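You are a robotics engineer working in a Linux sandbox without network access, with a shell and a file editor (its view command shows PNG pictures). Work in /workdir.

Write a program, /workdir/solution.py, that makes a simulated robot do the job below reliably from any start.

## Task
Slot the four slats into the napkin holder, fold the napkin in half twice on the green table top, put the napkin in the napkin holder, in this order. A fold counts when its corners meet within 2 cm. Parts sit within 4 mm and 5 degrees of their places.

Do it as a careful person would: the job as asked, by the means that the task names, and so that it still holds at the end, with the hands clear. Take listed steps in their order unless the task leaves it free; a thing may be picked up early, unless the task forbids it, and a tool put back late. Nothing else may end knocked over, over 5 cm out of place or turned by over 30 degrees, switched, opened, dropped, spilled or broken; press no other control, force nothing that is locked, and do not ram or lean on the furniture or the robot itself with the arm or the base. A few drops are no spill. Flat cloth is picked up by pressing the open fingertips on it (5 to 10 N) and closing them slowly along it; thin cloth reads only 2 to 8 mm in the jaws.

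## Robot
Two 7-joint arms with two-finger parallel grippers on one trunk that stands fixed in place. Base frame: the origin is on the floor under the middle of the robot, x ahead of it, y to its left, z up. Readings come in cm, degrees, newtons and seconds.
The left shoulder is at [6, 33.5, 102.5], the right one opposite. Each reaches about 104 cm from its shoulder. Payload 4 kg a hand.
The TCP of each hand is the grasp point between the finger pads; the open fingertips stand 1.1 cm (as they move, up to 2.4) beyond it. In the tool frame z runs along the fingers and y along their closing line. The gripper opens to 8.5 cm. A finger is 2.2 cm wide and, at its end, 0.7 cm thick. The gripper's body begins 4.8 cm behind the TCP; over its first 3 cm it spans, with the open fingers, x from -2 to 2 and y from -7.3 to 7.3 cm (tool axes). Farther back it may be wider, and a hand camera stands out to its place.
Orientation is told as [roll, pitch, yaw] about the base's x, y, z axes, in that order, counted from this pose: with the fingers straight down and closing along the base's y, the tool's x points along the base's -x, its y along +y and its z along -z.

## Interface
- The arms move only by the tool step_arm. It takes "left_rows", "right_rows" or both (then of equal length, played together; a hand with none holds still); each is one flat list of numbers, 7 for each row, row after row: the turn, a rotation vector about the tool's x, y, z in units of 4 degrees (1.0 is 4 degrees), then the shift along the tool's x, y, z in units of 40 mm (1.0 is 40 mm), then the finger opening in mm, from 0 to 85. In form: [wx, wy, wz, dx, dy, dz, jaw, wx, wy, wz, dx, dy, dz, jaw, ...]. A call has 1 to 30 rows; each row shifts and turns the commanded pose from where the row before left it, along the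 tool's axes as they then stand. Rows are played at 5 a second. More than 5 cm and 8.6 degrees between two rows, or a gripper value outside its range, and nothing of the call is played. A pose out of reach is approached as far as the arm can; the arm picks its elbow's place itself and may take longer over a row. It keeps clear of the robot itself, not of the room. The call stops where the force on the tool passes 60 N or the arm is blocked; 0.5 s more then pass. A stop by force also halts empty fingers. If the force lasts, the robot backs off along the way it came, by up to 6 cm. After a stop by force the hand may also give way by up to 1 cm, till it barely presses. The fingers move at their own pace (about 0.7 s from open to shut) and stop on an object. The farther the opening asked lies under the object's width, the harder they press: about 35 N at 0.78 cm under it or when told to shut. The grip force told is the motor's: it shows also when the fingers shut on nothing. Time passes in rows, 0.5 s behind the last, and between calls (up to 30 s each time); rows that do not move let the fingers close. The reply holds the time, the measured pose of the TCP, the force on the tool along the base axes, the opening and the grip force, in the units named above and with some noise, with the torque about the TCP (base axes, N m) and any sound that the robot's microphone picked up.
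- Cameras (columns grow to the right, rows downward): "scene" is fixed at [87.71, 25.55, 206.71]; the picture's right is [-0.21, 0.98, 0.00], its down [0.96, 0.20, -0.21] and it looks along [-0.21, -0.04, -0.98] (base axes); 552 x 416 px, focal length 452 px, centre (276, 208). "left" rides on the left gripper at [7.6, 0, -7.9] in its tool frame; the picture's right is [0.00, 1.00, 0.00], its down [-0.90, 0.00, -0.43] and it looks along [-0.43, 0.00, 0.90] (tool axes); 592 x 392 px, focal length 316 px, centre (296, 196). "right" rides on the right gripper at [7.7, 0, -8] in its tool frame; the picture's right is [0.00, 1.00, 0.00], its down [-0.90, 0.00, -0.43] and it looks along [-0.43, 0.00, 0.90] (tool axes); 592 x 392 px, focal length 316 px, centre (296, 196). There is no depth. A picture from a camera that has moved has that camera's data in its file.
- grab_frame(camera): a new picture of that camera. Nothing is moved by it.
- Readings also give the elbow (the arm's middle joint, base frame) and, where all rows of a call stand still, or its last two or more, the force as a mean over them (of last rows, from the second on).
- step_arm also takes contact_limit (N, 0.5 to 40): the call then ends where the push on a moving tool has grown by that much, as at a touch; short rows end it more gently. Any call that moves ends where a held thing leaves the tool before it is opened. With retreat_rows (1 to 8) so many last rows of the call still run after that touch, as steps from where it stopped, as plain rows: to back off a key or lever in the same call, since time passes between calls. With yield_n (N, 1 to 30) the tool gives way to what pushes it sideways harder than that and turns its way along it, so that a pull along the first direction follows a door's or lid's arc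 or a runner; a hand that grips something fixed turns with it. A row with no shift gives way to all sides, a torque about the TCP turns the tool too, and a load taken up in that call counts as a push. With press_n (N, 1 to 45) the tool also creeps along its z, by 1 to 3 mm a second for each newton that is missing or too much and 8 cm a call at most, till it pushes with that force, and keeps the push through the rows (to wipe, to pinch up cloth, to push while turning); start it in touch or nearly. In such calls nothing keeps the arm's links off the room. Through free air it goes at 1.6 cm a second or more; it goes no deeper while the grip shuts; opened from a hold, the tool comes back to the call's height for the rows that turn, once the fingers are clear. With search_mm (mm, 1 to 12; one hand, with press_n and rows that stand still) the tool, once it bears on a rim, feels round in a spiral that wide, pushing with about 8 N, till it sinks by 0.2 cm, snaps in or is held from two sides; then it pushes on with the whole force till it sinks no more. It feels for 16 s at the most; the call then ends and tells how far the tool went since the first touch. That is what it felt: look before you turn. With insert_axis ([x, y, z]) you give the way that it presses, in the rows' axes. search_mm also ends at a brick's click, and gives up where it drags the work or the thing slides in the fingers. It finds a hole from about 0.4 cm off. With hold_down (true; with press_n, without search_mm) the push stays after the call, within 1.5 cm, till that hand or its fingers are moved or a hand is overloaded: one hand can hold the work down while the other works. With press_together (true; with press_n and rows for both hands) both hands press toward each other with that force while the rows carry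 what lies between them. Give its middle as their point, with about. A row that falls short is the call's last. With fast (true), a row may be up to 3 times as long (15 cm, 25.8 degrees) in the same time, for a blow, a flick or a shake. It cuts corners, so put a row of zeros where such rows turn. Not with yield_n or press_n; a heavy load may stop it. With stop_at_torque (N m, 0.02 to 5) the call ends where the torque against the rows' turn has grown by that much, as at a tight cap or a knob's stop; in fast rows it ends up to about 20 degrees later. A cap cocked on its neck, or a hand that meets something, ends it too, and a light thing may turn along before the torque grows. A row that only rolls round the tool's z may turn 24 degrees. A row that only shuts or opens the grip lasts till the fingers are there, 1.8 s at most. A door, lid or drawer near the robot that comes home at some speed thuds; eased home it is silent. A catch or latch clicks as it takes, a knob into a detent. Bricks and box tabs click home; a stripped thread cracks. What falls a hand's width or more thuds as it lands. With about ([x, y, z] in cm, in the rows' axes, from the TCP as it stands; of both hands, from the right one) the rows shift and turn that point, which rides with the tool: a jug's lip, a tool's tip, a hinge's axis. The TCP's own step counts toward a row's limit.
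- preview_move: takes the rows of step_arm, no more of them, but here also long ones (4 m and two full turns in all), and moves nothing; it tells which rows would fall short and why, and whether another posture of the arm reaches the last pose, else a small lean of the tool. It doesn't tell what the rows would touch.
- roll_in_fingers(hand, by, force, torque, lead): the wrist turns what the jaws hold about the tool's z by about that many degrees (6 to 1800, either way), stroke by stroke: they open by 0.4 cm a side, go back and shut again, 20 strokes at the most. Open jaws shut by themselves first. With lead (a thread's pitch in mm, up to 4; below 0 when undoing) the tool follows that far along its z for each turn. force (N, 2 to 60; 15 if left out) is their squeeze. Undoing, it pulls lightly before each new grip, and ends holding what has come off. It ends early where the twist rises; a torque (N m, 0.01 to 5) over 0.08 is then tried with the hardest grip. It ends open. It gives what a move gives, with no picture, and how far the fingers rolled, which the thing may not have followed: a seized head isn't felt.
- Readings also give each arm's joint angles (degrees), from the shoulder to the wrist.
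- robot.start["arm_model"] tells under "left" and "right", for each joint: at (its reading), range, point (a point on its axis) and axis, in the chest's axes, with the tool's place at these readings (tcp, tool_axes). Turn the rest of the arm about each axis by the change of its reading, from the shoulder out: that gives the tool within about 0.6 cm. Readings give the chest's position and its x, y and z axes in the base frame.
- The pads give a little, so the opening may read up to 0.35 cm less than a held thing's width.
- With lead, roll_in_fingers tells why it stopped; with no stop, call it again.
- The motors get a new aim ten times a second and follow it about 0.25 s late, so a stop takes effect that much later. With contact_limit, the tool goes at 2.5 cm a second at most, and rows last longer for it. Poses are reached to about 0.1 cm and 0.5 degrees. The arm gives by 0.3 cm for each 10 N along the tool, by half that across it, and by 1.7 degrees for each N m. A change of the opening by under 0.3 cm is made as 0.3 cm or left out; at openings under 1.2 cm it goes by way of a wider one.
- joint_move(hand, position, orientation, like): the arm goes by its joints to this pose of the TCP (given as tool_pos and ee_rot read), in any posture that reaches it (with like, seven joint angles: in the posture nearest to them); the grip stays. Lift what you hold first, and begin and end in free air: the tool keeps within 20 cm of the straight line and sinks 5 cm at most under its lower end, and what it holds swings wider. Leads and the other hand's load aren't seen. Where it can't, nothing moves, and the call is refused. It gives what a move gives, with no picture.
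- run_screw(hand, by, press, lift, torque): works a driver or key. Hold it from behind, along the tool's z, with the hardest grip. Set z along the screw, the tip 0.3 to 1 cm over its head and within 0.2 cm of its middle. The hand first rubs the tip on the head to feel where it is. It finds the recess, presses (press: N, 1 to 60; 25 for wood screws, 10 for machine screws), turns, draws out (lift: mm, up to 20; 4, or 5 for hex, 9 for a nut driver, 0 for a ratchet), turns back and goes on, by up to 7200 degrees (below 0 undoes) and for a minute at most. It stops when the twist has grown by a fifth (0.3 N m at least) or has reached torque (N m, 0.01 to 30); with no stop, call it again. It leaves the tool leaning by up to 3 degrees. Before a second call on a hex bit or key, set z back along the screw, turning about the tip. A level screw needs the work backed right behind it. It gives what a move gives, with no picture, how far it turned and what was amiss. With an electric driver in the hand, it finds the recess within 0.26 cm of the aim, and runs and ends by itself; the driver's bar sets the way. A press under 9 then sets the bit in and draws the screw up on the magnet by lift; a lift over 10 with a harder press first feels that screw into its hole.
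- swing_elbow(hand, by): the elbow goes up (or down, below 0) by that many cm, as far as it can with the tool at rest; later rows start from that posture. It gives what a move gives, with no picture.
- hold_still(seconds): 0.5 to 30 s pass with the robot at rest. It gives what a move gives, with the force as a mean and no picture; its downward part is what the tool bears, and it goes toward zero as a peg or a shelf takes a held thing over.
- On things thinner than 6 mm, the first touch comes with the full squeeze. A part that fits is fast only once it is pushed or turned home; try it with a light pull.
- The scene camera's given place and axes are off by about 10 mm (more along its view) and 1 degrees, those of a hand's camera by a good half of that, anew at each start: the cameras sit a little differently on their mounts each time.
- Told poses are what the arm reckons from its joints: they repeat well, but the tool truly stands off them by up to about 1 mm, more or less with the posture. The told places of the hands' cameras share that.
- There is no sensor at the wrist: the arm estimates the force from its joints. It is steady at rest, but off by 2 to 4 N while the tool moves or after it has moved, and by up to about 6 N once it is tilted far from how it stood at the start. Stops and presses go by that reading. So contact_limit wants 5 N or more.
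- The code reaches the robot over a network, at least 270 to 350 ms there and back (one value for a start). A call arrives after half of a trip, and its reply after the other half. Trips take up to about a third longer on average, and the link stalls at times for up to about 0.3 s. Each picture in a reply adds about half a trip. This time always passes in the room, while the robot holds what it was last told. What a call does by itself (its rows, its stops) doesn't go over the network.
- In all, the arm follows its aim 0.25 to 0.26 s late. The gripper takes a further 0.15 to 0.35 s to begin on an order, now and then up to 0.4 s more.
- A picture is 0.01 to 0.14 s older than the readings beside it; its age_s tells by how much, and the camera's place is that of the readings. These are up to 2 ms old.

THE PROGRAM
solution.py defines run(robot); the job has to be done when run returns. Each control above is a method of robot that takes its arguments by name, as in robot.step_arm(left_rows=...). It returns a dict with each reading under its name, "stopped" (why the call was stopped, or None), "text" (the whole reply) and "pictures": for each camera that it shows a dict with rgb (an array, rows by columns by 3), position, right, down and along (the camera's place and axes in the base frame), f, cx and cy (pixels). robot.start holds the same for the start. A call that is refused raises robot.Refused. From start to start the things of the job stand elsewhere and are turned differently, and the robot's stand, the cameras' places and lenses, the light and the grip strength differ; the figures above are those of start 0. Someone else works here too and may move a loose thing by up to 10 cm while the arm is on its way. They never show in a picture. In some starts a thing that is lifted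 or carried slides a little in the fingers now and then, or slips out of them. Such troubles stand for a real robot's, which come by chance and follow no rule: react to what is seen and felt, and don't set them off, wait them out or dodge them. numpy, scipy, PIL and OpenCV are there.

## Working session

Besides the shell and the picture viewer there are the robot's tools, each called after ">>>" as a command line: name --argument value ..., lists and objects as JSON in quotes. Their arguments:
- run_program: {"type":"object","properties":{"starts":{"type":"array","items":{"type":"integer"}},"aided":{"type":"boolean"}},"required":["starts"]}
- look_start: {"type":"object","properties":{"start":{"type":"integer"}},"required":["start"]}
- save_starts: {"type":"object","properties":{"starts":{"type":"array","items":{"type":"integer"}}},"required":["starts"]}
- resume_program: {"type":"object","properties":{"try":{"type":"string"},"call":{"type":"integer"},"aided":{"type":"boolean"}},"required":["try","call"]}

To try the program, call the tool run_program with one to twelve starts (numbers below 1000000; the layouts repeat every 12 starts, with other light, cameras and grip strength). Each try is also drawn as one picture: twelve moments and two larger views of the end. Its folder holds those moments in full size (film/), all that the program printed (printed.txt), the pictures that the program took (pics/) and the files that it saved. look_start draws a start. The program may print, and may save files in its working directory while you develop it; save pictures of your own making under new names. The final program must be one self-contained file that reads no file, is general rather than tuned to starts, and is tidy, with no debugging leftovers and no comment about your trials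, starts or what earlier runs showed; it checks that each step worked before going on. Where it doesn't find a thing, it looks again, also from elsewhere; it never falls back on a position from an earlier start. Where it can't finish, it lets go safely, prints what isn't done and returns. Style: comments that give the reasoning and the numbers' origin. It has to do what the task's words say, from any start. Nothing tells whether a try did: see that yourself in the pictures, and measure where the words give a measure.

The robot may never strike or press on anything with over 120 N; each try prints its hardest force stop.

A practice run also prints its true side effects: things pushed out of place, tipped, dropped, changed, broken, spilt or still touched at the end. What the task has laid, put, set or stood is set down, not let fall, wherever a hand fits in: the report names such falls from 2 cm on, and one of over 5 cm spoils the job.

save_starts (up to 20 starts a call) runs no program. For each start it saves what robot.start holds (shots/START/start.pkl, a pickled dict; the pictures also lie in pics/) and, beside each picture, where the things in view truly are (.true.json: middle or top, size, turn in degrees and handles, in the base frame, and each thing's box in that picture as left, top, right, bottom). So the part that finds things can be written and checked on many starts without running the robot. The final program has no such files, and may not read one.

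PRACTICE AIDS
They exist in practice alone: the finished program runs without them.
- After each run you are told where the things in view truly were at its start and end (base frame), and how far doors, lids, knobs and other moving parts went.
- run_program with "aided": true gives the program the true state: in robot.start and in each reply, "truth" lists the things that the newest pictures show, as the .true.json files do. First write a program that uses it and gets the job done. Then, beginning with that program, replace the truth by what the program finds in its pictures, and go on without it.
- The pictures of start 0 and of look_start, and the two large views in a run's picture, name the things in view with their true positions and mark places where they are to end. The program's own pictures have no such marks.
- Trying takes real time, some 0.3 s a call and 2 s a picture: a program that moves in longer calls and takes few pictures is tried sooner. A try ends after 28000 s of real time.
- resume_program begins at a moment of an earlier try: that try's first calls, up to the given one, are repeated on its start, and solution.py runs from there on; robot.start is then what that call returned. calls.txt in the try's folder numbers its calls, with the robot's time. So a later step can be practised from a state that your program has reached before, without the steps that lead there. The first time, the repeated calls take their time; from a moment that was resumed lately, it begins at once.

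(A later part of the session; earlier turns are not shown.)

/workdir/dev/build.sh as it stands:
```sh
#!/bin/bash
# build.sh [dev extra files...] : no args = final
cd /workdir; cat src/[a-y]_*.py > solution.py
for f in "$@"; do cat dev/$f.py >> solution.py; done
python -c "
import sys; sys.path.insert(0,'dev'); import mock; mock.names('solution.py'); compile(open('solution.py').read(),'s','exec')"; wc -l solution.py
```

```bash
cd /workdir; cat src/c_bench.py; cat dev/z_dev.py; cat dev/cl.py
```

```text
# ---------------------------------------------------------------- the workplace

class Bench:
    """The robot at the table: moving about, looking, and what is known of table and holder."""

    def __init__(self, robot):
        self.robot, self.arms = robot, Arms(robot)
        # The mounts' errors as the robot's description gives them.
        self.cameras = {"scene": Camera(1.2, 1.0), "left": Camera(0.5, 0.6), "right": Camera(0.5, 0.6)}
        self.table = self.holder = None
        self.seated = []  # the holder's sides that have their slat
        self.cloth = None  # points of the table that the napkin covered at the start

    @property
    def level(self):
        """The height of the table top, 1 cm under the holder's floor."""
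        return self.holder.place[2] - 1.0

    def go(self, ways, step=4.0):
        """A move through free air."""
        if not self.arms.follow(ways, step):
            raise Mishap("a move was cut short")

    def rest(self, *hands):
        """Before the shoulder and outward: clear of the table, the other arm and the scene camera's view."""
        arms = self.arms
        for hand in hands:
            place = arms.shoulder[hand] + [33, 22 * SIDE[hand], -3]
            if np.linalg.norm(arms.pose(hand)[0] - place) > 3:
                arms.move(hand, (place, join_axes(50 * SIDE[hand]), 0 if arms.holds(hand) else 8.5))
                arms.reset_posture(hand)
            if np.linalg.norm(arms.pose(hand)[0] - place) > 3:
                self.go({hand: [(place, join_axes(50 * SIDE[hand]))]})

    def rise(self, hands, by, opening=None):
        """Lifts the hands, drawing each towards its shoulder as far as the arm needs for that."""
        arms, ways = self.arms, {}
        for hand in hands:
            place, axes = arms.pose(hand)
            inward = unit(azimuth_of(arms.shoulder[hand] - place))
            goals = [place + UP * by + inward * d for d in range(8)]
            goal = next((p for p in goals if arms.margin(hand, p, axes) > 0), goals[0])
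            ways[hand] = [(goal, axes, arms.jaw[hand] if opening is None else opening)]
        arms.play(arms.rows(ways, 2.0))

    def let_go(self):
        """The last resort: shut hands go straight down till they touch, and open there. Low hands then come up."""
        arms = self.arms
        shut = {hand: arms.pose(hand) for hand in HANDS if arms.jaw[hand] == 0}
        if shut:
            ways = {hand: [(np.r_[place[:2], self.level + 3.2], axes)] for hand, (place, axes) in shut.items()}
            arms.play(arms.rows(ways, 1.0), contact_limit=8)
            arms.grip(shut, *[max(map(arms.width, shut)) + 1.5] * 4)
        low = [hand for hand in HANDS if self.table and arms.pose(hand)[0][2] < self.level + 11]
        if low:
            self.rise(low, 10)

    def look(self, camera):
        if camera != "scene":
            self.arms.settle()
        return View(self.cameras[camera], self.robot.grab_frame(camera=camera)["pictures"][camera])

    def look_at(self, hand, target, distance, slant=(0, 0), heading=None):
        """A picture of the target, with the line of sight leaning by `slant`, or as near to that as the arm reaches."""
        arms = self.arms
        outward = azimuth_of(target - arms.shoulder[hand])
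        now = arms.angles(hand, *arms.pose(hand))[0]
        best = math.inf, None
        for extra, turn in itertools.product(range(-20, 61, 4), outward + np.arange(-150, 151, 15)):
            turn = turn if heading is None else heading
            sight = join_axes(turn, *(slant + unit(outward)[:2] * extra))
            axes = np.c_[sight[:, 1], -sight[:, 0], sight[:, 2]] @ CAMERA_AXES.T
            place = target - sight[:, 2] * distance - axes @ CAMERA_PLACE
            # With the fingers near upright, the wrist stays well bent on the way from one view to the next.
            cost = abs(extra) + 0.5 * np.hypot(*split_axes(axes)[1:]) + 0.02 * abs(turn - now)
            if cost < best[0] and arms.margin(hand, place, axes) > 1.5 and place[2] > self.level + 13:
                best = cost, (place, axes, 8.5)
        if best[1]:
            self.rest(OTHER[hand])
            self.go({hand: [best[1]]})
            return self.look(hand)
        raise Mishap("a place cannot be looked at")

    def nearer_hand(self, target):
        return min(HANDS, key=lambda h: apart(target, self.arms.shoulder[h]))

    def search_holder(self):
        """The scene camera first, then the hand cameras from high up along the table."""
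        self.rest(*HANDS)
        # Before anything is measured, the holder is taken to be at desk height, and its size tells the rest.
        level, doubt = (self.holder.place[2], 0.0) if self.table else (75.0, 4.0)
        for hand, ahead, aside in ((None, 0, 0), ("right", 65, 25), ("left", 65, -10), ("left", 65, 20)):
            if hand:
                self.go({hand: [(self.arms.shoulder[hand] + [ahead - 25, aside, 12], join_axes(0, 40), 8.5)]})
            holder = find_holder(self.look(hand or "scene"), level, doubt, self.holder)
            self.rest(*HANDS)
            if holder:
                self.holder = holder
                return
        raise GiveUp("the napkin holder is not to be seen")

    def calibrate(self):
        """Finds the holder, the table's height and the three cameras' true mounts in one fit. Each hand sees the
        holder with four turns of the wrist, which tells a fault of the mount from one in the holder's place."""
        for _ in range(4):
            self.search_holder()
            views = []
            for hand in ("right", "left"):
                outward = azimuth_of(self.holder.place - self.arms.shoulder[hand])
                for turn, distance in ((-130, 40), (-50, 33), (30, 42), (110, 33)):
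                    views.append(self.look_at(hand, self.holder.place, distance, heading=outward + turn * SIDE[hand]))
                    self.holder = find_holder(views[-1], self.holder.place[2], 2.0, self.holder) or self.holder
            for camera in self.cameras.values():
                camera.fix = np.zeros(6)
            holder = fit(self.holder, views, [2, 2, 2, 0, 0, 3], (30, 22, 14, 10, 6, 4, 3, 2, 2),
                         [self.cameras[h] for h in HANDS], [(view, OpenFingers(*view.tool())) for view in views])
            self.rest(*HANDS)
            scene = self.look("scene")
            seen = fit(holder, [scene], np.zeros(6), (16, 12, 8, 5, 3, 2), [self.cameras["scene"]])
            # If the holder was moved meanwhile, some of the views don't agree.
            if holder.support[:len(views)].min() > 0.5 and seen.support[0] > 0.4:
                self.holder = holder
                middle, sides, turn = rectangle(scene.on_level(np.argwhere(grow(scene.table_top(), 2))[:, ::-1], self.level))
                self.table = Thing(middle, turn_z(turn), [([0, 0, -1.5], [*sides / 2, 1.5])])
                cells = self.table_cells(0.0, pitch=1.0)
                self.cloth = cells[scene.shows(grow(grow(scene.blue, 6), -4), cells)]
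                return
        raise GiveUp("the pictures of the holder do not agree")

    def table_cells(self, height, border=0.0, pitch=0.5):
        """A grid over the table, at that height above it."""
        a, b = self.table.boxes[0, 1, :2] + border
        x, y = np.mgrid[-a:a:pitch, -b:b:pitch]
        return self.table.world(np.dstack([x, y, np.full(x.shape, height)]))

    def inside_rim(self, points):
        """How far the points lie from the table's nearest edge."""
        return (self.table.boxes[0, 1, :2] - np.abs(self.table.local(points)[..., :2])).min(-1)

    def taken_places(self):
        """Points of all that is wooden or red on the table; its own wooden edge shows up to 2.5 cm inside the rim."""
        cells, scene = self.table_cells(1.0), self.look("scene")
        taken = scene.shows(grow(grow(scene.wood | scene.red, -1), 1), cells) & (self.inside_rim(cells) > 2.5)
        return np.vstack([cells[taken], self.holder.world(np.mgrid[-12:13:2, -12:13:2, 0:1].reshape(3, -1).T)])

    def inspect_holder(self, hand=None):
        """Measures the holder from above and tells which of its sides have a slat seated. Returns the view."""
        for _ in range(3):
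            view = self.look_at(hand or self.nearer_hand(self.holder.place), self.holder.place, 36)
            holder = fit(self.holder, [view], [1, 1, 0, 0, 0, 3])
            if holder.support[0] < 0.6:
                holder = find_holder(view, self.holder.place[2], last=self.holder)
            if not holder:
                self.search_holder()
                continue
            moved = apart(holder.place, self.holder.place)
            # Seen from the holder's middle, a slat that stands 0.4 cm high shows 1 pixel further out.
            slats = [fit(holder.slot(k), [view], [0.05, 0.03, 0.03, 0, 0, 0], (3, 2)) for k in range(4)]
            self.seated = [k for k in range(4) if slats[k].support[0] > 0.38 and filled_share(slats[k], [view]) > 0.75]
            self.holder = fit(holder.filled(self.seated), [view], [0.3, 0.3, 0, 0, 0, 1], (4, 3, 2))
            if moved < 4:
                return view
        raise Mishap("the holder could not be measured")


# ================= DEV ONLY
import pickle as _pk, time as _tm, traceback as _tb, functools as _ft, os as _os
_LOG = open('log.txt', 'w'); _REC = open('rec.pkl', 'wb'); _S = {'n': 0, 't': 0, 'depth': 0, 'truth': None}
def _fmt(x):
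    if isinstance(x, Holder): return f"H{x.place.round(2).tolist()} y{azimuth_of(x.axes[:,0]):.2f} s{None if x.support is None else x.support.round(2).tolist()}"
    if isinstance(x, Slat): return f"S{x.place.round(2).tolist()} y{azimuth_of(x.axes[:,0]):.1f} p{math.degrees(math.asin(np.clip(x.axes[2,0],-1,1))):.1f} r{math.degrees(math.atan2(x.axes[2,1],x.axes[2,2])):.1f} s{None if x.support is None else x.support.round(2).tolist()}"
    if isinstance(x, Grip): return f"G{x.place.round(2).tolist()}{split_axes(x.axes).round(1).tolist()}"
    if isinstance(x, View): return 'view'
    if isinstance(x, np.ndarray): return str(x.round(2).tolist()) if x.size <= 24 else f'arr{x.shape}'
    if isinstance(x, (float, np.floating)): return f'{x:.2f}'
    if isinstance(x, dict): return '{' + ', '.join(f'{k}:{_fmt(v)}' for k, v in x.items()) + '}'
    if isinstance(x, (list, tuple)): return '[' + ', '.join(map(_fmt, x[:6])) + (f' ..{len(x)}' if len(x) > 6 else '') + ']'
    if hasattr(x, 'brief'): return x.brief()
    return str(x)[:90] if not str(x).startswith('<') else type(x).__name__
def log(*a):
    _LOG.write(f"{_S['n']:4d} {_S['t']:6.1f} " + '  ' * _S['depth'] + ' '.join(x if isinstance(x, str) else _fmt(x) for x in a) + '\n'); _LOG.flush()
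def _trace(owner, *names):
    for name in names:
        f = owner[name] if isinstance(owner, dict) else getattr(owner, name)
        def make(f, name):
            def g(*a, **k):
                args = a if isinstance(owner, dict) else a[1:]
                log('>', name, *args, *([k] if k else [])); _S['depth'] += 1; t = _tm.process_time()
                try: r = f(*a, **k)
                finally: _S['depth'] -= 1
                if r is not None or _tm.process_time() - t > 1: log('<', name, r, f'cpu{_tm.process_time()-t:.1f}')
                return r
            return g
        if isinstance(owner, dict): owner[name] = make(f, name)
        else: setattr(owner, name, make(f, name))
def _init(s, *a):
    Exception.__init__(s, *a); log('!!', type(s).__name__, *a, [f'{f.name}:{f.lineno}' for f in _tb.extract_stack()[:-1] if f.name != 'g'][-4:])
Mishap.__init__ = GiveUp.__init__ = _init
_fit = fit
def fit(thing, views, freedom, *a, **k):
    r = _fit(thing, views, freedom, *a, **k)
    who = _tb.extract_stack()[-2].name
    if who in ('close_on', 'seat', 'calibrate', 'inspect_holder'): log('fit', r, 'd', thing.local(r.place))
    return r
def _truth(T):
    out = []
    for t in T:
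        if t['name'] == 'napkin': out.append(f"N{t['own_corners']} top{t['top_z']}")
        elif 'centre' in t and t['name'] in ('side slat', 'napkin holder', 'slotted block') and _S.get('all', 1): out.append(f"{t['name'][:2]}{t['centre']}{t['yaw']}/{t['tilt']}")
    return ' '.join(out).replace(', ', ',')
class _Proxy:
    def __init__(s, robot):
        s._r = robot; s.Refused = robot.Refused
        s.start = robot.start; s._rec('start', {}, robot.start)
    def _rec(s, name, k, r):
        q = dict(r); q['pictures'] = {c: dict(p, rgb=cv2.imencode('.png', np.asarray(p['rgb']))[1] if name == 'start' else None) for c, p in (r.get('pictures') or {}).items()}
        _pk.dump((name, k, q), _REC); _REC.flush()
        if r.get('truth'): _S['truth'] = r['truth']
    def __getattr__(s, name):
        f = getattr(s._r, name)
        def g(**k):
            r = f(**k); _S['n'] += 1; _S['t'] = r.get('time', _S['t']); s._rec(name, k, r)
            if name == 'grab_frame': log('pic', k['camera'], _truth(r.get('truth') or []))
            elif name == 'step_arm':
                hs = [h for h in HANDS if h + '_rows' in k]
                def pose(h):
                    R = Rotation.from_euler('xyz', r[h + '_ee_rot'], degrees=True).as_matrix() @ np.diag([-1., 1, -1])
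                    return f"{h[0]}{r[h+'_tool_pos']}{split_axes(R).round().astype(int).tolist()} F{r[h+'_contact_force']} w{r[h+'_width']} j{np.round(r[h+'_joint angles'][4:]).astype(int).tolist()}".replace(', ', ',')
                extra = [l for l in r['text'].split('\n') if 'stops so far' not in l and not l.startswith(('time', 'left_', 'right_', 'chest', 'left joints', 'right joints'))]
                log('mv', len(k[hs[0] + '_rows']) // 7, *[pose(h) for h in hs], *[f'{a}={v}' for a, v in k.items() if 'rows' not in a], *[('## ' + l[:200]) for l in extra if l.strip()])
            elif name != 'hold_still': log('@@', name, k, r['text'][:0])
            return r
        return g
_trace(globals(), 'find_slats')
_trace(Bench, 'search_holder', 'calibrate', 'inspect_holder')
_trace(Slatting, 'loose_spots', 'handle', 'take', 'close_on', 'carry', 'seat', 'stand', 'turn_up', 'shift', 'let_go', 'set_down')
_run = run
def run(robot):
    try: _run(_Proxy(robot))
    except Exception:
        log(_tb.format_exc()); print(_tb.format_exc()[-600:])
    log('end')

def _brief(s):
    return f"O m{_F.rim.world(s.middle)[:2].round(1).tolist()} s{s.sides.round(1).tolist()} t{s.turn:.1f} f{s.fullness:.2f} c{_F.rim.world(s.corners)[:, :2].round(1).tolist()}".replace(', ', ',')
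Outline.brief = _brief
_fi = Folding.__init__
def _fi2(s, b):
    global _F; _F = s; _S['all'] = 0; _fi(s, b)
Folding.__init__ = _fi2
_fit2 = fit
def fit(thing, views, freedom, *a, **k):
    r = _fit(thing, views, freedom, *a, **k)
    who = _tb.extract_stack()[-2].name
    if who in ('close_on', 'seat', 'calibrate', 'inspect_holder', 'put_away', '<genexpr>') : log('fit', r, 'd', thing.local(r.place))
    if who == 'survey': log('rim', r.place, azimuth_of(r.axes[:, 0]), r.support)
    return r
_cc = cloth_corner
def cloth_corner(view, rim, expected, outward):
    c = _cc(view, rim, expected, outward)
    log('corner', 'left' if outward[1] > 0 else 'right', rim.world(expected), c is not None and rim.world(c)); return c
_rel = Folding.release
def _release(s, *a):
    if PEEK:
        for h in HANDS: s.bench.robot.grab_frame(camera=h)
    _rel(s, *a)
Folding.release = _release
_trace(Folding, 'survey', 'arrange', 'to_rim', 'fold', 'fold_over', 'put_away', 'lies_inside', 'let_go', 'lane', 'search')
_LAY={(66.6,-10.3):0,(68.3,-7.4):1,(67.8,-7.4):2,(73.1,-8.2):3,(71.3,-13.0):4,(64.1,-9.2):5,(70.8,-8.5):6,(74.6,-11.8):7,(66.6,-6.0):8,(72.5,-11.8):9,(71.2,-7.2):10,(69.6,-6.3):11}
_cal = Bench.calibrate
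def _cal2(bench):
    _cal(bench)
    L = _S['L'] = min(_LAY.items(), key=lambda e: apart(bench.holder.place[:2], e[0]))[1]
    for k, v in VARIANT.get(L, {}).items(): setattr(Folding, k, v)
    log('variant', L, VARIANT.get(L))
Bench.calibrate = _cal2
_sr = Slatting.run
Slatting.run = lambda s: _sr(s) if SLATS else s.bench.inspect_holder() and None
```

```bash
cd /workdir; cat src/b_vision.py
```

```text
# ---------------------------------------------------------------- pictures

# The hand cameras' told place and axes (right, down, along) in the tool's frame.
CAMERA_PLACE = np.array([7.65, 0.0, -7.94])
CAMERA_AXES = np.array([[0, -0.9026, -0.4306], [1, 0, 0], [0, -0.4306, 0.9026]])
CUBE = np.array(list(itertools.product((-1.0, 1.0), repeat=3)))


def grow(mask, by):
    """Widens a mask by so many cells, or narrows it if `by` is negative."""
    disc = cv2.getStructuringElement(cv2.MORPH_ELLIPSE, (2 * abs(by) + 1,) * 2)
    return (cv2.dilate if by > 0 else cv2.erode)(mask.astype(np.uint8), disc) > 0


def patches(mask, least):
    """The connected patches of at least so many cells, the largest first."""
    count, labels, stats, _ = cv2.connectedComponentsWithStats(mask.astype(np.uint8), connectivity=4)
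    return [labels == i for i in sorted(range(1, count), key=lambda i: -stats[i, 4]) if stats[i, 4] >= least]


def rectangle(points):
    """Middle, sides and turn (within 45 degrees) of the smallest rectangle round the points, seen from above."""
    middle, sides, turn = cv2.minAreaRect(points[:, :2].astype(np.float32))
    if round((turn - wrap(turn, 90)) / 90) % 2:
        sides = sides[::-1]
    return np.r_[middle, points[0, 2]], np.array(sides), wrap(turn, 90)


class Camera:
    """What has been learnt of one camera: how it truly sits on its mount, and how it renders the table's green."""

    def __init__(self, off_cm, off_degrees):
        self.fix = np.zeros(6)
        self.spread = np.repeat([off_cm, off_degrees], 3)
        self.green = None


class View:
    """One picture, with its pixels sorted by colour."""

    def __init__(self, camera, picture):
        self.camera = camera
        self.told = (np.array(picture["position"], float),
                     np.array([picture["right"], picture["down"], picture["along"]], float).T)
        self.f, self.centre = picture["f"], np.array([picture["cx"], picture["cy"]]) - 0.5
        self.rgb = np.asarray(picture["rgb"], np.float32)
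        self.size = np.array(self.rgb.shape[1::-1])
        # log(R/G) and log(G/B), counted from those of the table, are free of shading and of the camera's cast.
        smooth = cv2.GaussianBlur(self.rgb, (0, 0), 0.7) + 4
        tint, bright = np.log(smooth[..., :2] / smooth[..., 1:]), smooth.max(2)
        if camera.green is None:
            lit = tint[(bright > 60) & (tint[..., 1] > 0.08)]
            greenness = lit[:, 1] - 3 * lit[:, 0]
            camera.green = np.median(lit[greenness > np.percentile(greenness, 90)], axis=0)
            for _ in range(3):
                camera.green = np.median(lit[np.linalg.norm(lit - camera.green, axis=1) < 0.07], axis=0)
        # The limits lie midway between the table (0, 0), wood (0.35, 0.15), slats (0.8, -0.1) and blue (-0.2, -0.6).
        a, b = np.moveaxis(tint - camera.green, 2, 0)
        self.red = (a - 0.45 * b > 0.45) & (bright > 25)
        pale = (bright > 232) & (a + b > 0.1) & (b > -0.01)  # wood so bright that its red is clipped
        self.wood = (pale | (a > 0.16) & (b > 0.7 * a - 0.24)) & ~self.red & (bright > 45)
        self.green = (np.abs(a) < 0.11) & (b > -0.09 + 0.7 * np.maximum(a, 0)) & ~pale & (bright > 35)
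        self.blue = (b < -0.38) & (a < 0.05) & (bright > 35)
        self.dark = (bright < 62) & ~self.red & ~self.green
        # The napkin's white has the tint of the robot's grey, but even in shadow it is 0.6 times as bright as the table.
        table = np.median(bright[self.green]) if self.green.any() else 255
        self.lit = bright > 0.6 * table
        self.cloth = (b < -0.11) & (a < 0.2) & self.lit | self.blue & (b < -0.45)

    def pose(self, fix=None):
        fix = self.camera.fix if fix is None else fix
        place, axes = self.told
        return place + axes @ fix[:3], axes @ turn_by(fix[3:])

    def tool(self):
        """The pose of the tool that carried the camera."""
        axes = self.told[1] @ CAMERA_AXES.T
        return self.told[0] - axes @ CAMERA_PLACE, axes

    def project(self, points, fix=None):
        place, axes = self.pose(fix)
        local = (points - place) @ axes
        return self.centre + self.f * local[..., :2] / np.maximum(local[..., 2:], 0.5)

    def on_level(self, pixels, z):
        """Where the rays of these pixels meet the height z."""
        place, axes = self.pose()
        pixels = np.asarray(pixels, float)
        rays = np.concatenate([(pixels - self.centre) / self.f, np.ones(pixels.shape[:-1] + (1,))], -1) @ axes.T
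        return place + rays * (z - place[2]) / np.minimum(rays[..., 2:], -0.05)

    def at(self, mask, pixels, outside=False):
        cell = np.rint(pixels).astype(int)
        inside = ((cell >= 0) & (cell < self.size)).all(-1)
        cell = np.clip(cell, 0, self.size - 1)
        return np.where(inside, mask[cell[..., 1], cell[..., 0]], outside)

    def shows(self, mask, points, outside=False):
        return self.at(mask, self.project(points), outside)

    def cover(self, things):
        """The pixels that these things take up."""
        mask = np.zeros(self.rgb.shape[:2], np.uint8)
        for thing in things:
            for middle, half in thing.boxes:
                corners = np.clip(self.project(thing.world(middle + CUBE * half)), -4000, 4000)
                cv2.fillConvexPoly(mask, cv2.convexHull(np.rint(corners * 8).astype(np.int32)), 1, shift=3)
        return mask > 0

    def table_top(self):
        """The pixels of the table and of what lies on it: the hull of the large green patches."""
        green = patches(grow(self.green, -2), 1200)
        mask = np.zeros(self.rgb.shape[:2], np.uint8)
        if green:
            cv2.fillConvexPoly(mask, cv2.convexHull(np.argwhere(np.any(green, axis=0))[:, ::-1].astype(np.int32)), 1)
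        return mask > 0


class Thing:
    """A rigid thing made of boxes, each a (middle, half sizes) in the thing's own frame."""
    boxes = ()

    def __init__(self, place, axes, boxes=None):
        self.place, self.axes = np.array(place, float), axes
        self.boxes = self.boxes if boxes is None else np.array(boxes, float)
        self.support = None  # set by fit: for each view, the share of the outline found where it should be

    def world(self, points):
        return self.place + np.asarray(points) @ self.axes.T

    def local(self, points):
        return (points - self.place) @ self.axes

    def moved(self, change):
        return type(self)(self.world(change[:3]), self.axes @ turn_by(change[3:6]), self.boxes)

    def distance(self, points):
        excess = np.abs(self.local(points)[..., None, :] - self.boxes[:, 0]) - self.boxes[:, 1]
        return (np.linalg.norm(np.maximum(excess, 0), axis=-1) + np.minimum(excess.max(-1), 0)).min(-1)

    def edges(self, eye):
        """(start, end, outward) of each edge between a face that the eye sees and one that it doesn't."""
        for middle, half in self.boxes:
            facing = np.array([eye - middle < -half, eye - middle > half])
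            for (k, i, j), si, sj in itertools.product(((0, 1, 2), (1, 2, 0), (2, 0, 1)), (0, 1), (0, 1)):
                if facing[si, i] != facing[sj, j]:
                    out = np.zeros(3)
                    out[[i, j]] = 2 * si - 1, 2 * sj - 1
                    along = np.eye(3)[k] * (half[k] - 0.2)  # corners are blurred
                    yield middle + out * half - along, middle + out * half + along, out

    def outline(self, view):
        """Points of the silhouette, their pixels and the outward normals there."""
        rows = []
        for start, end, out in self.edges(self.local(view.pose()[0])):
            length = np.linalg.norm(end - start)
            points = np.linspace(start, end, max(4, int(length / 0.4)))
            rows.append([points, points + 0.05 * (end - start) / length, points + 0.05 * out])
        points = np.concatenate(rows, axis=1)
        pixels, along, outward = view.project(self.world(points))
        normals = (along - pixels)[:, ::-1] * [1, -1]
        normals /= np.linalg.norm(normals, axis=1, keepdims=True) + 1e-9
        normals *= np.sign(((outward - pixels) * normals).sum(1))[:, None]
        keep = ((pixels > 5) & (pixels < view.size - 6)).all(1)
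        if len(self.boxes) > 1:
            keep &= ~view.at(view.cover([self]), pixels + 2.5 * normals)
        return points[0, keep], pixels[keep], normals[keep]


class Slat(Thing):
    """Axes: along its length, through its faces, across its width. Sizes as measured in calibrated pictures."""
    boxes = np.array([([0, 0, 0], [9.65, 0.45, 2.0])])
    body = np.mgrid[-9.4:9.5:0.94, -0.25:0.3:0.5, -1.8:1.9:0.9].reshape(3, -1).T
    weight, shading = 0.2, 1

    @staticmethod
    def colours(view):
        return view.red, ~view.red & ~view.dark

    def flipped(self, along, across):
        """The same slat with its axes named the other way round (signs of 1 or -1)."""
        return Slat(self.place, self.axes * [along, along * across, across])

    def lowest(self):
        return self.world(CUBE * self.boxes[0, 1])[:, 2].min()


class Holder(Thing):
    """Its origin is the middle of the base's top. Sizes as measured in calibrated pictures: a base of 24 x 24 x 1 cm,
    and posts 3.2 cm high, each a core with two outer cheeks and an inner pillar, between which the slots lie."""
    POST = 3.2
    SLOT_LINE, SLOT_END = 10.45, 9.75
    boxes = np.array([([0, 0, -0.5], [12, 12, 0.5])] + [
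        ([sx * x, sy * y, 1.6], [a, b, 1.6]) for sx, sy in CUBE[::2, :2]
        for x, y, a, b in ((10.78, 10.78, 1.03, 1.03), (11.46, 9.4, 0.35, 0.35), (9.4, 11.46, 0.35, 0.35),
                           (9.45, 9.45, 0.4, 0.4))])
    weight, shading = 0.05, 1

    @staticmethod
    def colours(view):
        return view.wood | view.red, ~view.wood & ~view.red & ~view.dark

    def slot(self, k):
        """A slat seated in side k."""
        return Slat(self.world(unit(90 * k) * self.SLOT_LINE + 2.0 * UP), self.axes @ turn_z(90 * k + 90))

    def filled(self, sides):
        """The holder with slats in these sides."""
        slats = [(self.local(self.slot(k).place), np.abs(turn_z(90 * k + 90) @ Slat.boxes[0, 1])) for k in sides]
        return Holder(self.place, self.axes, [*Holder.boxes, *slats])


class OpenFingers(Thing):
    """The straight edges of the two pads at full opening, in the tool's frame, short of their rounded corners.
    They move with the camera, so the arm's own errors don't enter and they weigh much more than the holder."""
    weight, shading = 2.0, 0

    @staticmethod
    def colours(view):
        return ~view.green & ~view.wood & ~view.red, view.green

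    def edges(self, eye):
        for side in (1, -1):
            yield from np.array([([-1.02, 4.25, -1.2], [-1.02, 4.25, 0.4], [-1, -1, 0]),
                                 ([-0.55, 4.25, 0.91], [0.55, 4.25, 0.91], [0, -1, 1]),
                                 ([1.1, 4.94, 0.1], [1.1, 4.94, 0.55], [1, 1, 0]),
                                 ([1.0, 4.45, 0.79], [1.0, 4.8, 0.79], [1, 0, 1])]) * [1, side, 1]


class Rim(Thing):
    """The table's edge that faces the robot: x runs into the table, y along the edge."""
    weight, shading = 0.05, 0

    @staticmethod
    def colours(view):
        return view.green, view.wood

    def edges(self, eye):
        yield np.array([[0, -40.0, 0], [0, 40, 0], [-1, 0, 0]])


def find_edges(view, thing, reach, hidden):
    """Looks along each normal of the outline, up to `reach` pixels, for the change from the thing's colour to the
    background's. Returns the points that have one, their normals, where it lies, and how many points were in view."""
    points, pixels, normals = thing.outline(view)
    if hidden is not None:
        clear = ~view.at(hidden, pixels - 3 * normals) & ~view.at(hidden, pixels + 3 * normals)
        points, pixels, normals = points[clear], pixels[clear], normals[clear]
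    steps = np.arange(-reach - 3, reach + 3.5)
    inside, outside = (view.at(m, pixels[:, None] + steps[:, None] * normals[:, None]) for m in thing.colours(view))
    crossing = inside[:, 1:-5] & inside[:, 2:-4] & outside[:, 5:-1] & outside[:, 6:]
    found = crossing.any(1)
    offset = steps[3:-3][np.where(crossing, np.abs(steps[3:-3]), np.inf).argmin(1)][found]
    pixels, normals = pixels[found], normals[found]
    # To a fraction of a pixel: add up how much of the inner colour the blurred pixels hold. For coloured things only
    # the hue counts, as their side faces and shadows change the brightness right at the edge.
    for _ in range(3 if found.any() else 0):
        line = pixels[:, None] + (offset[:, None] + np.arange(-3.5, 3.6, 0.5))[..., None] * normals[:, None]
        colour = cv2.remap(view.rgb, line.astype(np.float32), None, cv2.INTER_LINEAR, borderMode=cv2.BORDER_REPLICATE)
        inner, outer = colour[:, :3].mean(1), colour[:, -3:].mean(1)
        grey = (inner + outer) / (np.linalg.norm(inner + outer, axis=1, keepdims=True) + 1e-6)
        axis = inner - outer - thing.shading * grey * ((inner - outer) * grey).sum(1, keepdims=True)
        share = ((colour - outer[:, None]) * axis[:, None]).sum(2) / (((inner - outer) * axis).sum(1)[:, None] + 1e-6)
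        offset = offset + np.clip(0.5 * share[:, 3:-3].sum(1) - 2.25, -1.5, 1.5)
    return points[found], normals, (pixels * normals).sum(1) + offset, len(points)


def fit(thing, views, freedom, reaches=(12, 8, 5, 3, 2, 2), cameras=(), known=(), hidden=None):
    """Moves the thing till its silhouette lies on the edges seen (robust least squares). `freedom` is how far off it
    may be, in cm and degrees along and about its own axes. The mounts of `cameras` are fitted along with it, helped
    by `known`, pairs of a view and a thing whose place is certain."""
    spread = np.concatenate([freedom] + [camera.spread for camera in cameras])
    free = np.flatnonzero(spread)
    x = np.concatenate([np.zeros(6)] + [camera.fix for camera in cameras])
    sights = [(view, None) for view in views] + list(known)

    def misfit(x):
        moved, fixes = thing.moved(x), dict(zip(cameras, x[6:].reshape(-1, 6)))
        return [(view.project((other or moved).world(points), fixes.get(view.camera)) * normals).sum(1) - edge
                for (view, other), (points, normals, edge, _) in zip(sights, matches)]

    for reach in reaches:
        matches = [find_edges(view, other or thing.moved(x), reach, hidden) for view, other in sights]
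        trust = np.concatenate([np.full(len(m[0]), (other or thing).weight) for m, (_, other) in zip(matches, sights)])
        for _ in range(2):
            error = np.concatenate(misfit(x))
            slope = np.array([np.concatenate(misfit(x + 0.01 * np.eye(len(x))[i])) - error for i in free]).T / 0.01
            weight = trust / (1 + (error / (0.3 * reach)) ** 2)
            x[free] -= np.linalg.solve(slope.T @ (slope * weight[:, None]) + np.diag(spread[free] ** -2.0),
                                       slope.T @ (weight * error) + x[free] / spread[free] ** 2)
        for camera, fix in zip(cameras, x[6:].reshape(-1, 6)):
            camera.fix = fix.copy()
    fitted = thing.moved(x)
    fitted.support = np.array([(np.abs(e) < 1.5).sum() / max(m[3], 20) for e, m in zip(misfit(x), matches)])
    return fitted


def find_holder(view, level, level_doubt=0.0, last=None):
    """The holder, as the square of wood on the table, or None. `level` is the height of its base's top, if doubtful
    to be corrected from its size in the picture; its sides keep the numbers that they had in `last`."""
    eye = view.pose()[0]
    span = view.f / (eye[2] - level)  # pixels to a cm
    wood = (view.wood | view.red) & view.table_top()
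    for patch in patches(grow(grow(grow(wood, int(0.8 * span)), -int(0.8 * span) - int(2.5 * span)), int(2.5 * span)), 200 * span ** 2):
        middle, sides, turn = rectangle(view.on_level(np.argwhere(patch)[:, ::-1], level))
        if level_doubt:
            middle = eye + (middle - eye) * np.clip(24.3 / sides.mean(), 0.7, 1.4)
        if last:
            turn += 90 * round((azimuth_of(last.axes[:, 0]) - turn) / 90)
        holder = fit(Holder(middle, turn_z(turn), last and last.boxes), [view], [2, 2, level_doubt, 0, 0, 5],
                     (20, 12, 8, 5, 3, 2, 2))
        if holder.support[0] > 0.5:
            return holder
    return None


def filled_share(slat, views):
    """How much of the slat's body falls on red, or where the fingers or the picture's border hide it."""
    return np.mean([view.shows(view.red | view.dark, slat.world(Slat.body), True) for view in views])


def find_slats(views, spot, level, seated):
    """The loose slats round a spot, however they lie. Space is carved down to what is red in all views; slats are
    the straight bars in it, and the roll of each is that which fits the edges best."""
    cells = spot * [1, 1, 0] + np.mgrid[-17:17:0.4, -17:17:0.4, level + 0.4:level + 10:0.4].reshape(3, -1).T
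    for view in views:
        cells = cells[view.shows(view.red | view.dark, cells, True)]
    cells = cells[np.sum([view.shows(view.red, cells) for view in views], axis=0) >= len(views) - 1]
    for slat in seated:
        cells = cells[slat.distance(cells) > 0.8]
    chance, slats = np.random.default_rng(0), []
    for _ in range(7):
        if len(cells) < 200:
            break
        best = 0, None, None
        for a, b in chance.choice(cells, (600, 2)):
            if np.linalg.norm(a - b) > 9:
                along = (b - a) / np.linalg.norm(b - a)
                where = (cells - a) @ along
                near = ((cells - a) ** 2).sum(1) - where ** 2 < 0.7 ** 2
                count = np.minimum(np.unique(np.floor(where[near]), return_counts=True)[1], 12).sum()
                best = max(best, (count, a, along), key=lambda entry: entry[0])
        if best[0] < 100:
            break
        _, middle, along = best
        for _ in range(4):
            where = (cells - middle) @ along
            bar = ((cells - middle) ** 2).sum(1) - where ** 2 < 2.3 ** 2
            middle = cells[bar].mean(0)
            along = np.linalg.eigh(np.cov(cells[bar].T))[1][:, 2]
        middle = middle + along * np.percentile((cells[bar] - middle) @ along, [1, 99]).mean()
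        level_side = unit(azimuth_of(along) + 90)
        upright, tries = np.c_[along, level_side, np.cross(along, level_side)], []
        for roll in np.arange(0, 180, 22.5):
            slat = Slat(middle, upright @ turn_by([roll, 0, 0]))
            slat.place[2] += max(0.0, level - slat.lowest())
            tries.append(fit(slat, views, [1.5, 1, 1, 15, 5, 5], (14, 9, 5, 3, 2)))
        slat = max(tries, key=lambda s: s.support.mean() + filled_share(s, views))
        # The roll is what the pictures tell least well, and a slat cannot rest a few degrees off its edge or face.
        roll = wrap(math.degrees(math.atan2(*slat.axes[2, 1:])), 90)
        if abs(roll) < 14:
            slat = fit(slat.moved([0, 0, 0, -roll, 0, 0]), views, [1, 1, 1, 0, 2, 2], (5, 3, 2))
        if slat.support.mean() > 0.3 and filled_share(slat, views) > 0.8 and slat.lowest() > level - 0.6 and all(
                (other.distance(slat.world(Slat.body)) < 0).mean() < 0.1 for other in slats + seated):
            slats.append(slat)
            bar = slat.distance(cells) < 1.2
        cells = cells[~bar]
    # In a row of slats, the images of different ones can add up to a ghost above them, which has no red of its own.
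    low = [slat for slat in slats if slat.lowest() < level + 1.5]
    return [slat for slat in slats if slat in low or max(
        view.shows(view.red & ~grow(view.cover(low + seated), 2), slat.world(Slat.body)).mean() for view in views) > 0.15]


class Outline:
    """The napkin as it lies, in the rim's frame. Its corners run near left, near right, far right, far left."""

    def __init__(self, points):
        self.middle, self.sides, self.turn = rectangle(points)
        self.corners = np.array([points[np.argmax(points @ unit(self.turn + a))] for a in (135, -135, -45, 45)])
        self.fullness = cv2.contourArea(points[:, :2].astype(np.float32)) / self.sides.prod()


def cloth_points(view, rim, height=0.0):
    """The border of the napkin's pixels, cast on the table, or None if there are none."""
    span = view.f / (view.pose()[0][2] - rim.place[2])  # pixels to a cm
    blue = grow(grow(view.blue, -1), 1)
    # No part of the check lies more than 2.5 cm from a blue square.
    mask = grow(grow(grow(view.cloth, 1), -3), 2) & (cv2.distanceTransform((~blue).astype(np.uint8), cv2.DIST_L2, 5) < 2.8 * span)
    patch = max(patches(mask, 12 * span ** 2), key=lambda p: (p & blue).sum(), default=None)
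    if patch is None:
        return None
    border = max(cv2.findContours(patch.astype(np.uint8), cv2.RETR_EXTERNAL, cv2.CHAIN_APPROX_NONE)[0], key=len)[:, 0]
    return rim.local(view.on_level(border, rim.place[2] + height)) * [1, 1, 0]


def cloth_corner(view, rim, expected, outward):
    """The corner of the cloth on the table that points `outward` (signs along x and y), within 4 cm of where it is
    expected, or None. Close under the hand the cloth is too dim for its tint to tell, so all counts as cloth that is
    not table, lit wood or the shut fingers."""
    fingers = Thing(*view.tool(), [([0, 0, 0], [1.3, 1.5, 2.5]), ([0, 0, -3.6], [1.5, 4, 2])])
    x, y = np.mgrid[-4:4:0.1, -4:4:0.1]
    cells = expected * [1, 1, 0] + np.dstack([x, y, 0.1 + 0 * x])
    cloth = view.shows(~view.green & ~(view.wood & view.lit) & ~view.cover([fingers]), rim.world(cells))
    found = patches(grow(grow(cloth & (cells[..., 0] > 0.7), -3), 5) & cloth, 150)
    if not found:
        return None
    # Where two layers lie a little apart, the two directions find one corner each.
    cells = cells[found[0]]
    corner = np.mean([cells[np.argmax(cells[:, :2] @ (outward * w))] for w in np.array([(1, 0.45), (0.45, 1)])], axis=0)
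    return corner * [1, 1, 0] if np.abs(corner - expected)[:2].max() < 3.6 else None
```

```bash
cd /workdir; dev/build.sh z_dev cl var; cat dev/cs.py; cat dev/fo.py; cat dev/lg.sh; cat dev/drop.py
```

```text
UNDEFINED _F in _brief
1720 solution.py
"""cloth summary: cs.py runglob"""
import sys,glob,re,json,itertools,numpy as np
for d in sorted(glob.glob(f'/workdir/runs/{sys.argv[1]}')):
    print('==',d.split('/')[-1]); N=None; want=False; last=None
    for l in open(d+'/log.txt'):
        n=l.split()[0] if l.strip() else ''
        m=re.search(r'N(\[\[.*?\]\]) top([\d.]+)',l)
        if m: N=np.array(json.loads(m[1])); top=m[2]
        if re.search(r'!!|Error|variant|##(?!.*changed by)',l): print(' ',re.sub(r' +',' ',l.strip() if '##' not in l else n+' '+l[l.index('##'):].strip())[:170])
        if re.search(r'> (fold|slide|put_away)',l): want=re.search(r'> (\w+)',l)[1]
        if ' corner ' in l:
            e=re.findall(r'\[[^\]]*\]',l); h=l.split()[3]; low=N[N[:,2]<76.5]
            if len(e)>1:
                c=np.array(json.loads(e[1])); near=low[np.linalg.norm(low[:,:2]-c[:2],axis=1)<5]
                print('   ',n,h,'seen-exp',(c-json.loads(e[0]))[:2].round(1),'true-seen',(near-c)[:,:2].round(1).tolist())
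            else: print('   ',n,h,'NOT SEEN')
        if want and ('< survey' in l or '< inspect_holder' in l and want=='put_away'):
            P=[(i,j) for i,j in itertools.combinations(range(4),2) if np.linalg.norm(N[i]-N[j])<7]
            s=re.search(r's\[.*f[\d.]+',l)
            if len(P)==6: g='max %.1f '%max(np.linalg.norm(N[i]-N[j]) for i,j in P)+str((N-N[N[:,2].argmin()]).round(1).tolist()).replace(' ','')
            else: g=' '.join(str((N[i]-N[j])[:2].round(1).tolist()).replace(' ','') for i,j in P)
            if want!='slide' or P or float(top)>74.5: print('  ',n,want,g,'top',top,s[0] if s else '')
            want=False
"""fold_over trace: fo.py runglob"""
import sys,glob,re,json,numpy as np
f=lambda a:'('+','.join('%.1f'%x for x in a)+')'
for d in sorted(glob.glob(f'/workdir/runs/{sys.argv[1]}')):
    L=open(d+'/log.txt').read().split('\n')
    idx=[i for i,l in enumerate(L) if '> fold_over' in l]
    if not idx: continue
    L=L[idx[-1]:]; c=[i for i,l in enumerate(L) if ' corner ' in l]
    if not c: continue
    s=max(i for i,l in enumerate(L[:c[0]]) if '< survey' in l)
    out=[]; w=None; calls=[]
    for l in L[s-1:]:
        m=re.search(r'N(\[\[.*?\]\]) top([\d.]+)',l)
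        if m and 'pic left' in l:
            N=np.array(json.loads(m[1])); B,T=N[[0,3]].mean(0),N[[1,2]].mean(0); calls.append(l.split()[0])
            out.append(f"B{f(B[:2])} T{f(T)}"); top=m[2]
        m=re.search(r' mv .* w([\d.]+) .* w([\d.]+) ',l)
        if m and float(m[1])<1.5 and w is None: w=f"w{m[1]},{m[2]}"
        if len(out)==4: break
    print(d[-2:],w,' | '.join(out),'gap',f(T-B),'max%.1f'%max(np.linalg.norm(a-b) for a in N for b in N),top,','.join(calls))
#!/bin/bash
# lg.sh RUN from to [width] [exclude]
awk -v a=$2 -v b=$3 '$1>=a && $1<=b' /workdir/runs/$1/log.txt | grep -v -E "${5:-pic |fit S.*s\[0.0\]}" | sed -E 's/ sNone//g; s/ +/ /g; s/## stopped in row ([0-9]+) \([a-z]+ hand\): the force on the tool changed.*/TOUCH\1/; s/ cpu0\..//' | cut -c1-${4:-170}

_carry = Slatting.carry; _rng = np.random.default_rng(); _D = {'n': 0}
def _dcarry(s, hand, grip, goal):
    if s.arms.width(hand) < 2 and _D['n'] < 4 and _rng.random() < 0.6:
        _D['n'] += 1; play = s.arms.play
        def p2(rows, **o):
            r = rows[hand]; k = int(len(r) * min(1, _rng.uniform(0, 1.3))); k = max(1, min(k, len(r) - 2))
            for row in r[k:]: row[6] = 25.0
            rows[hand] = r[:k + 3]; log('DROP', k, len(r)); play(rows, **o); s.arms.play = play
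            s.arms.grip([hand], 0, 0); return False
        s.arms.play = p2
    return _carry(s, hand, grip, goal)
Slatting.carry = _dcarry
```

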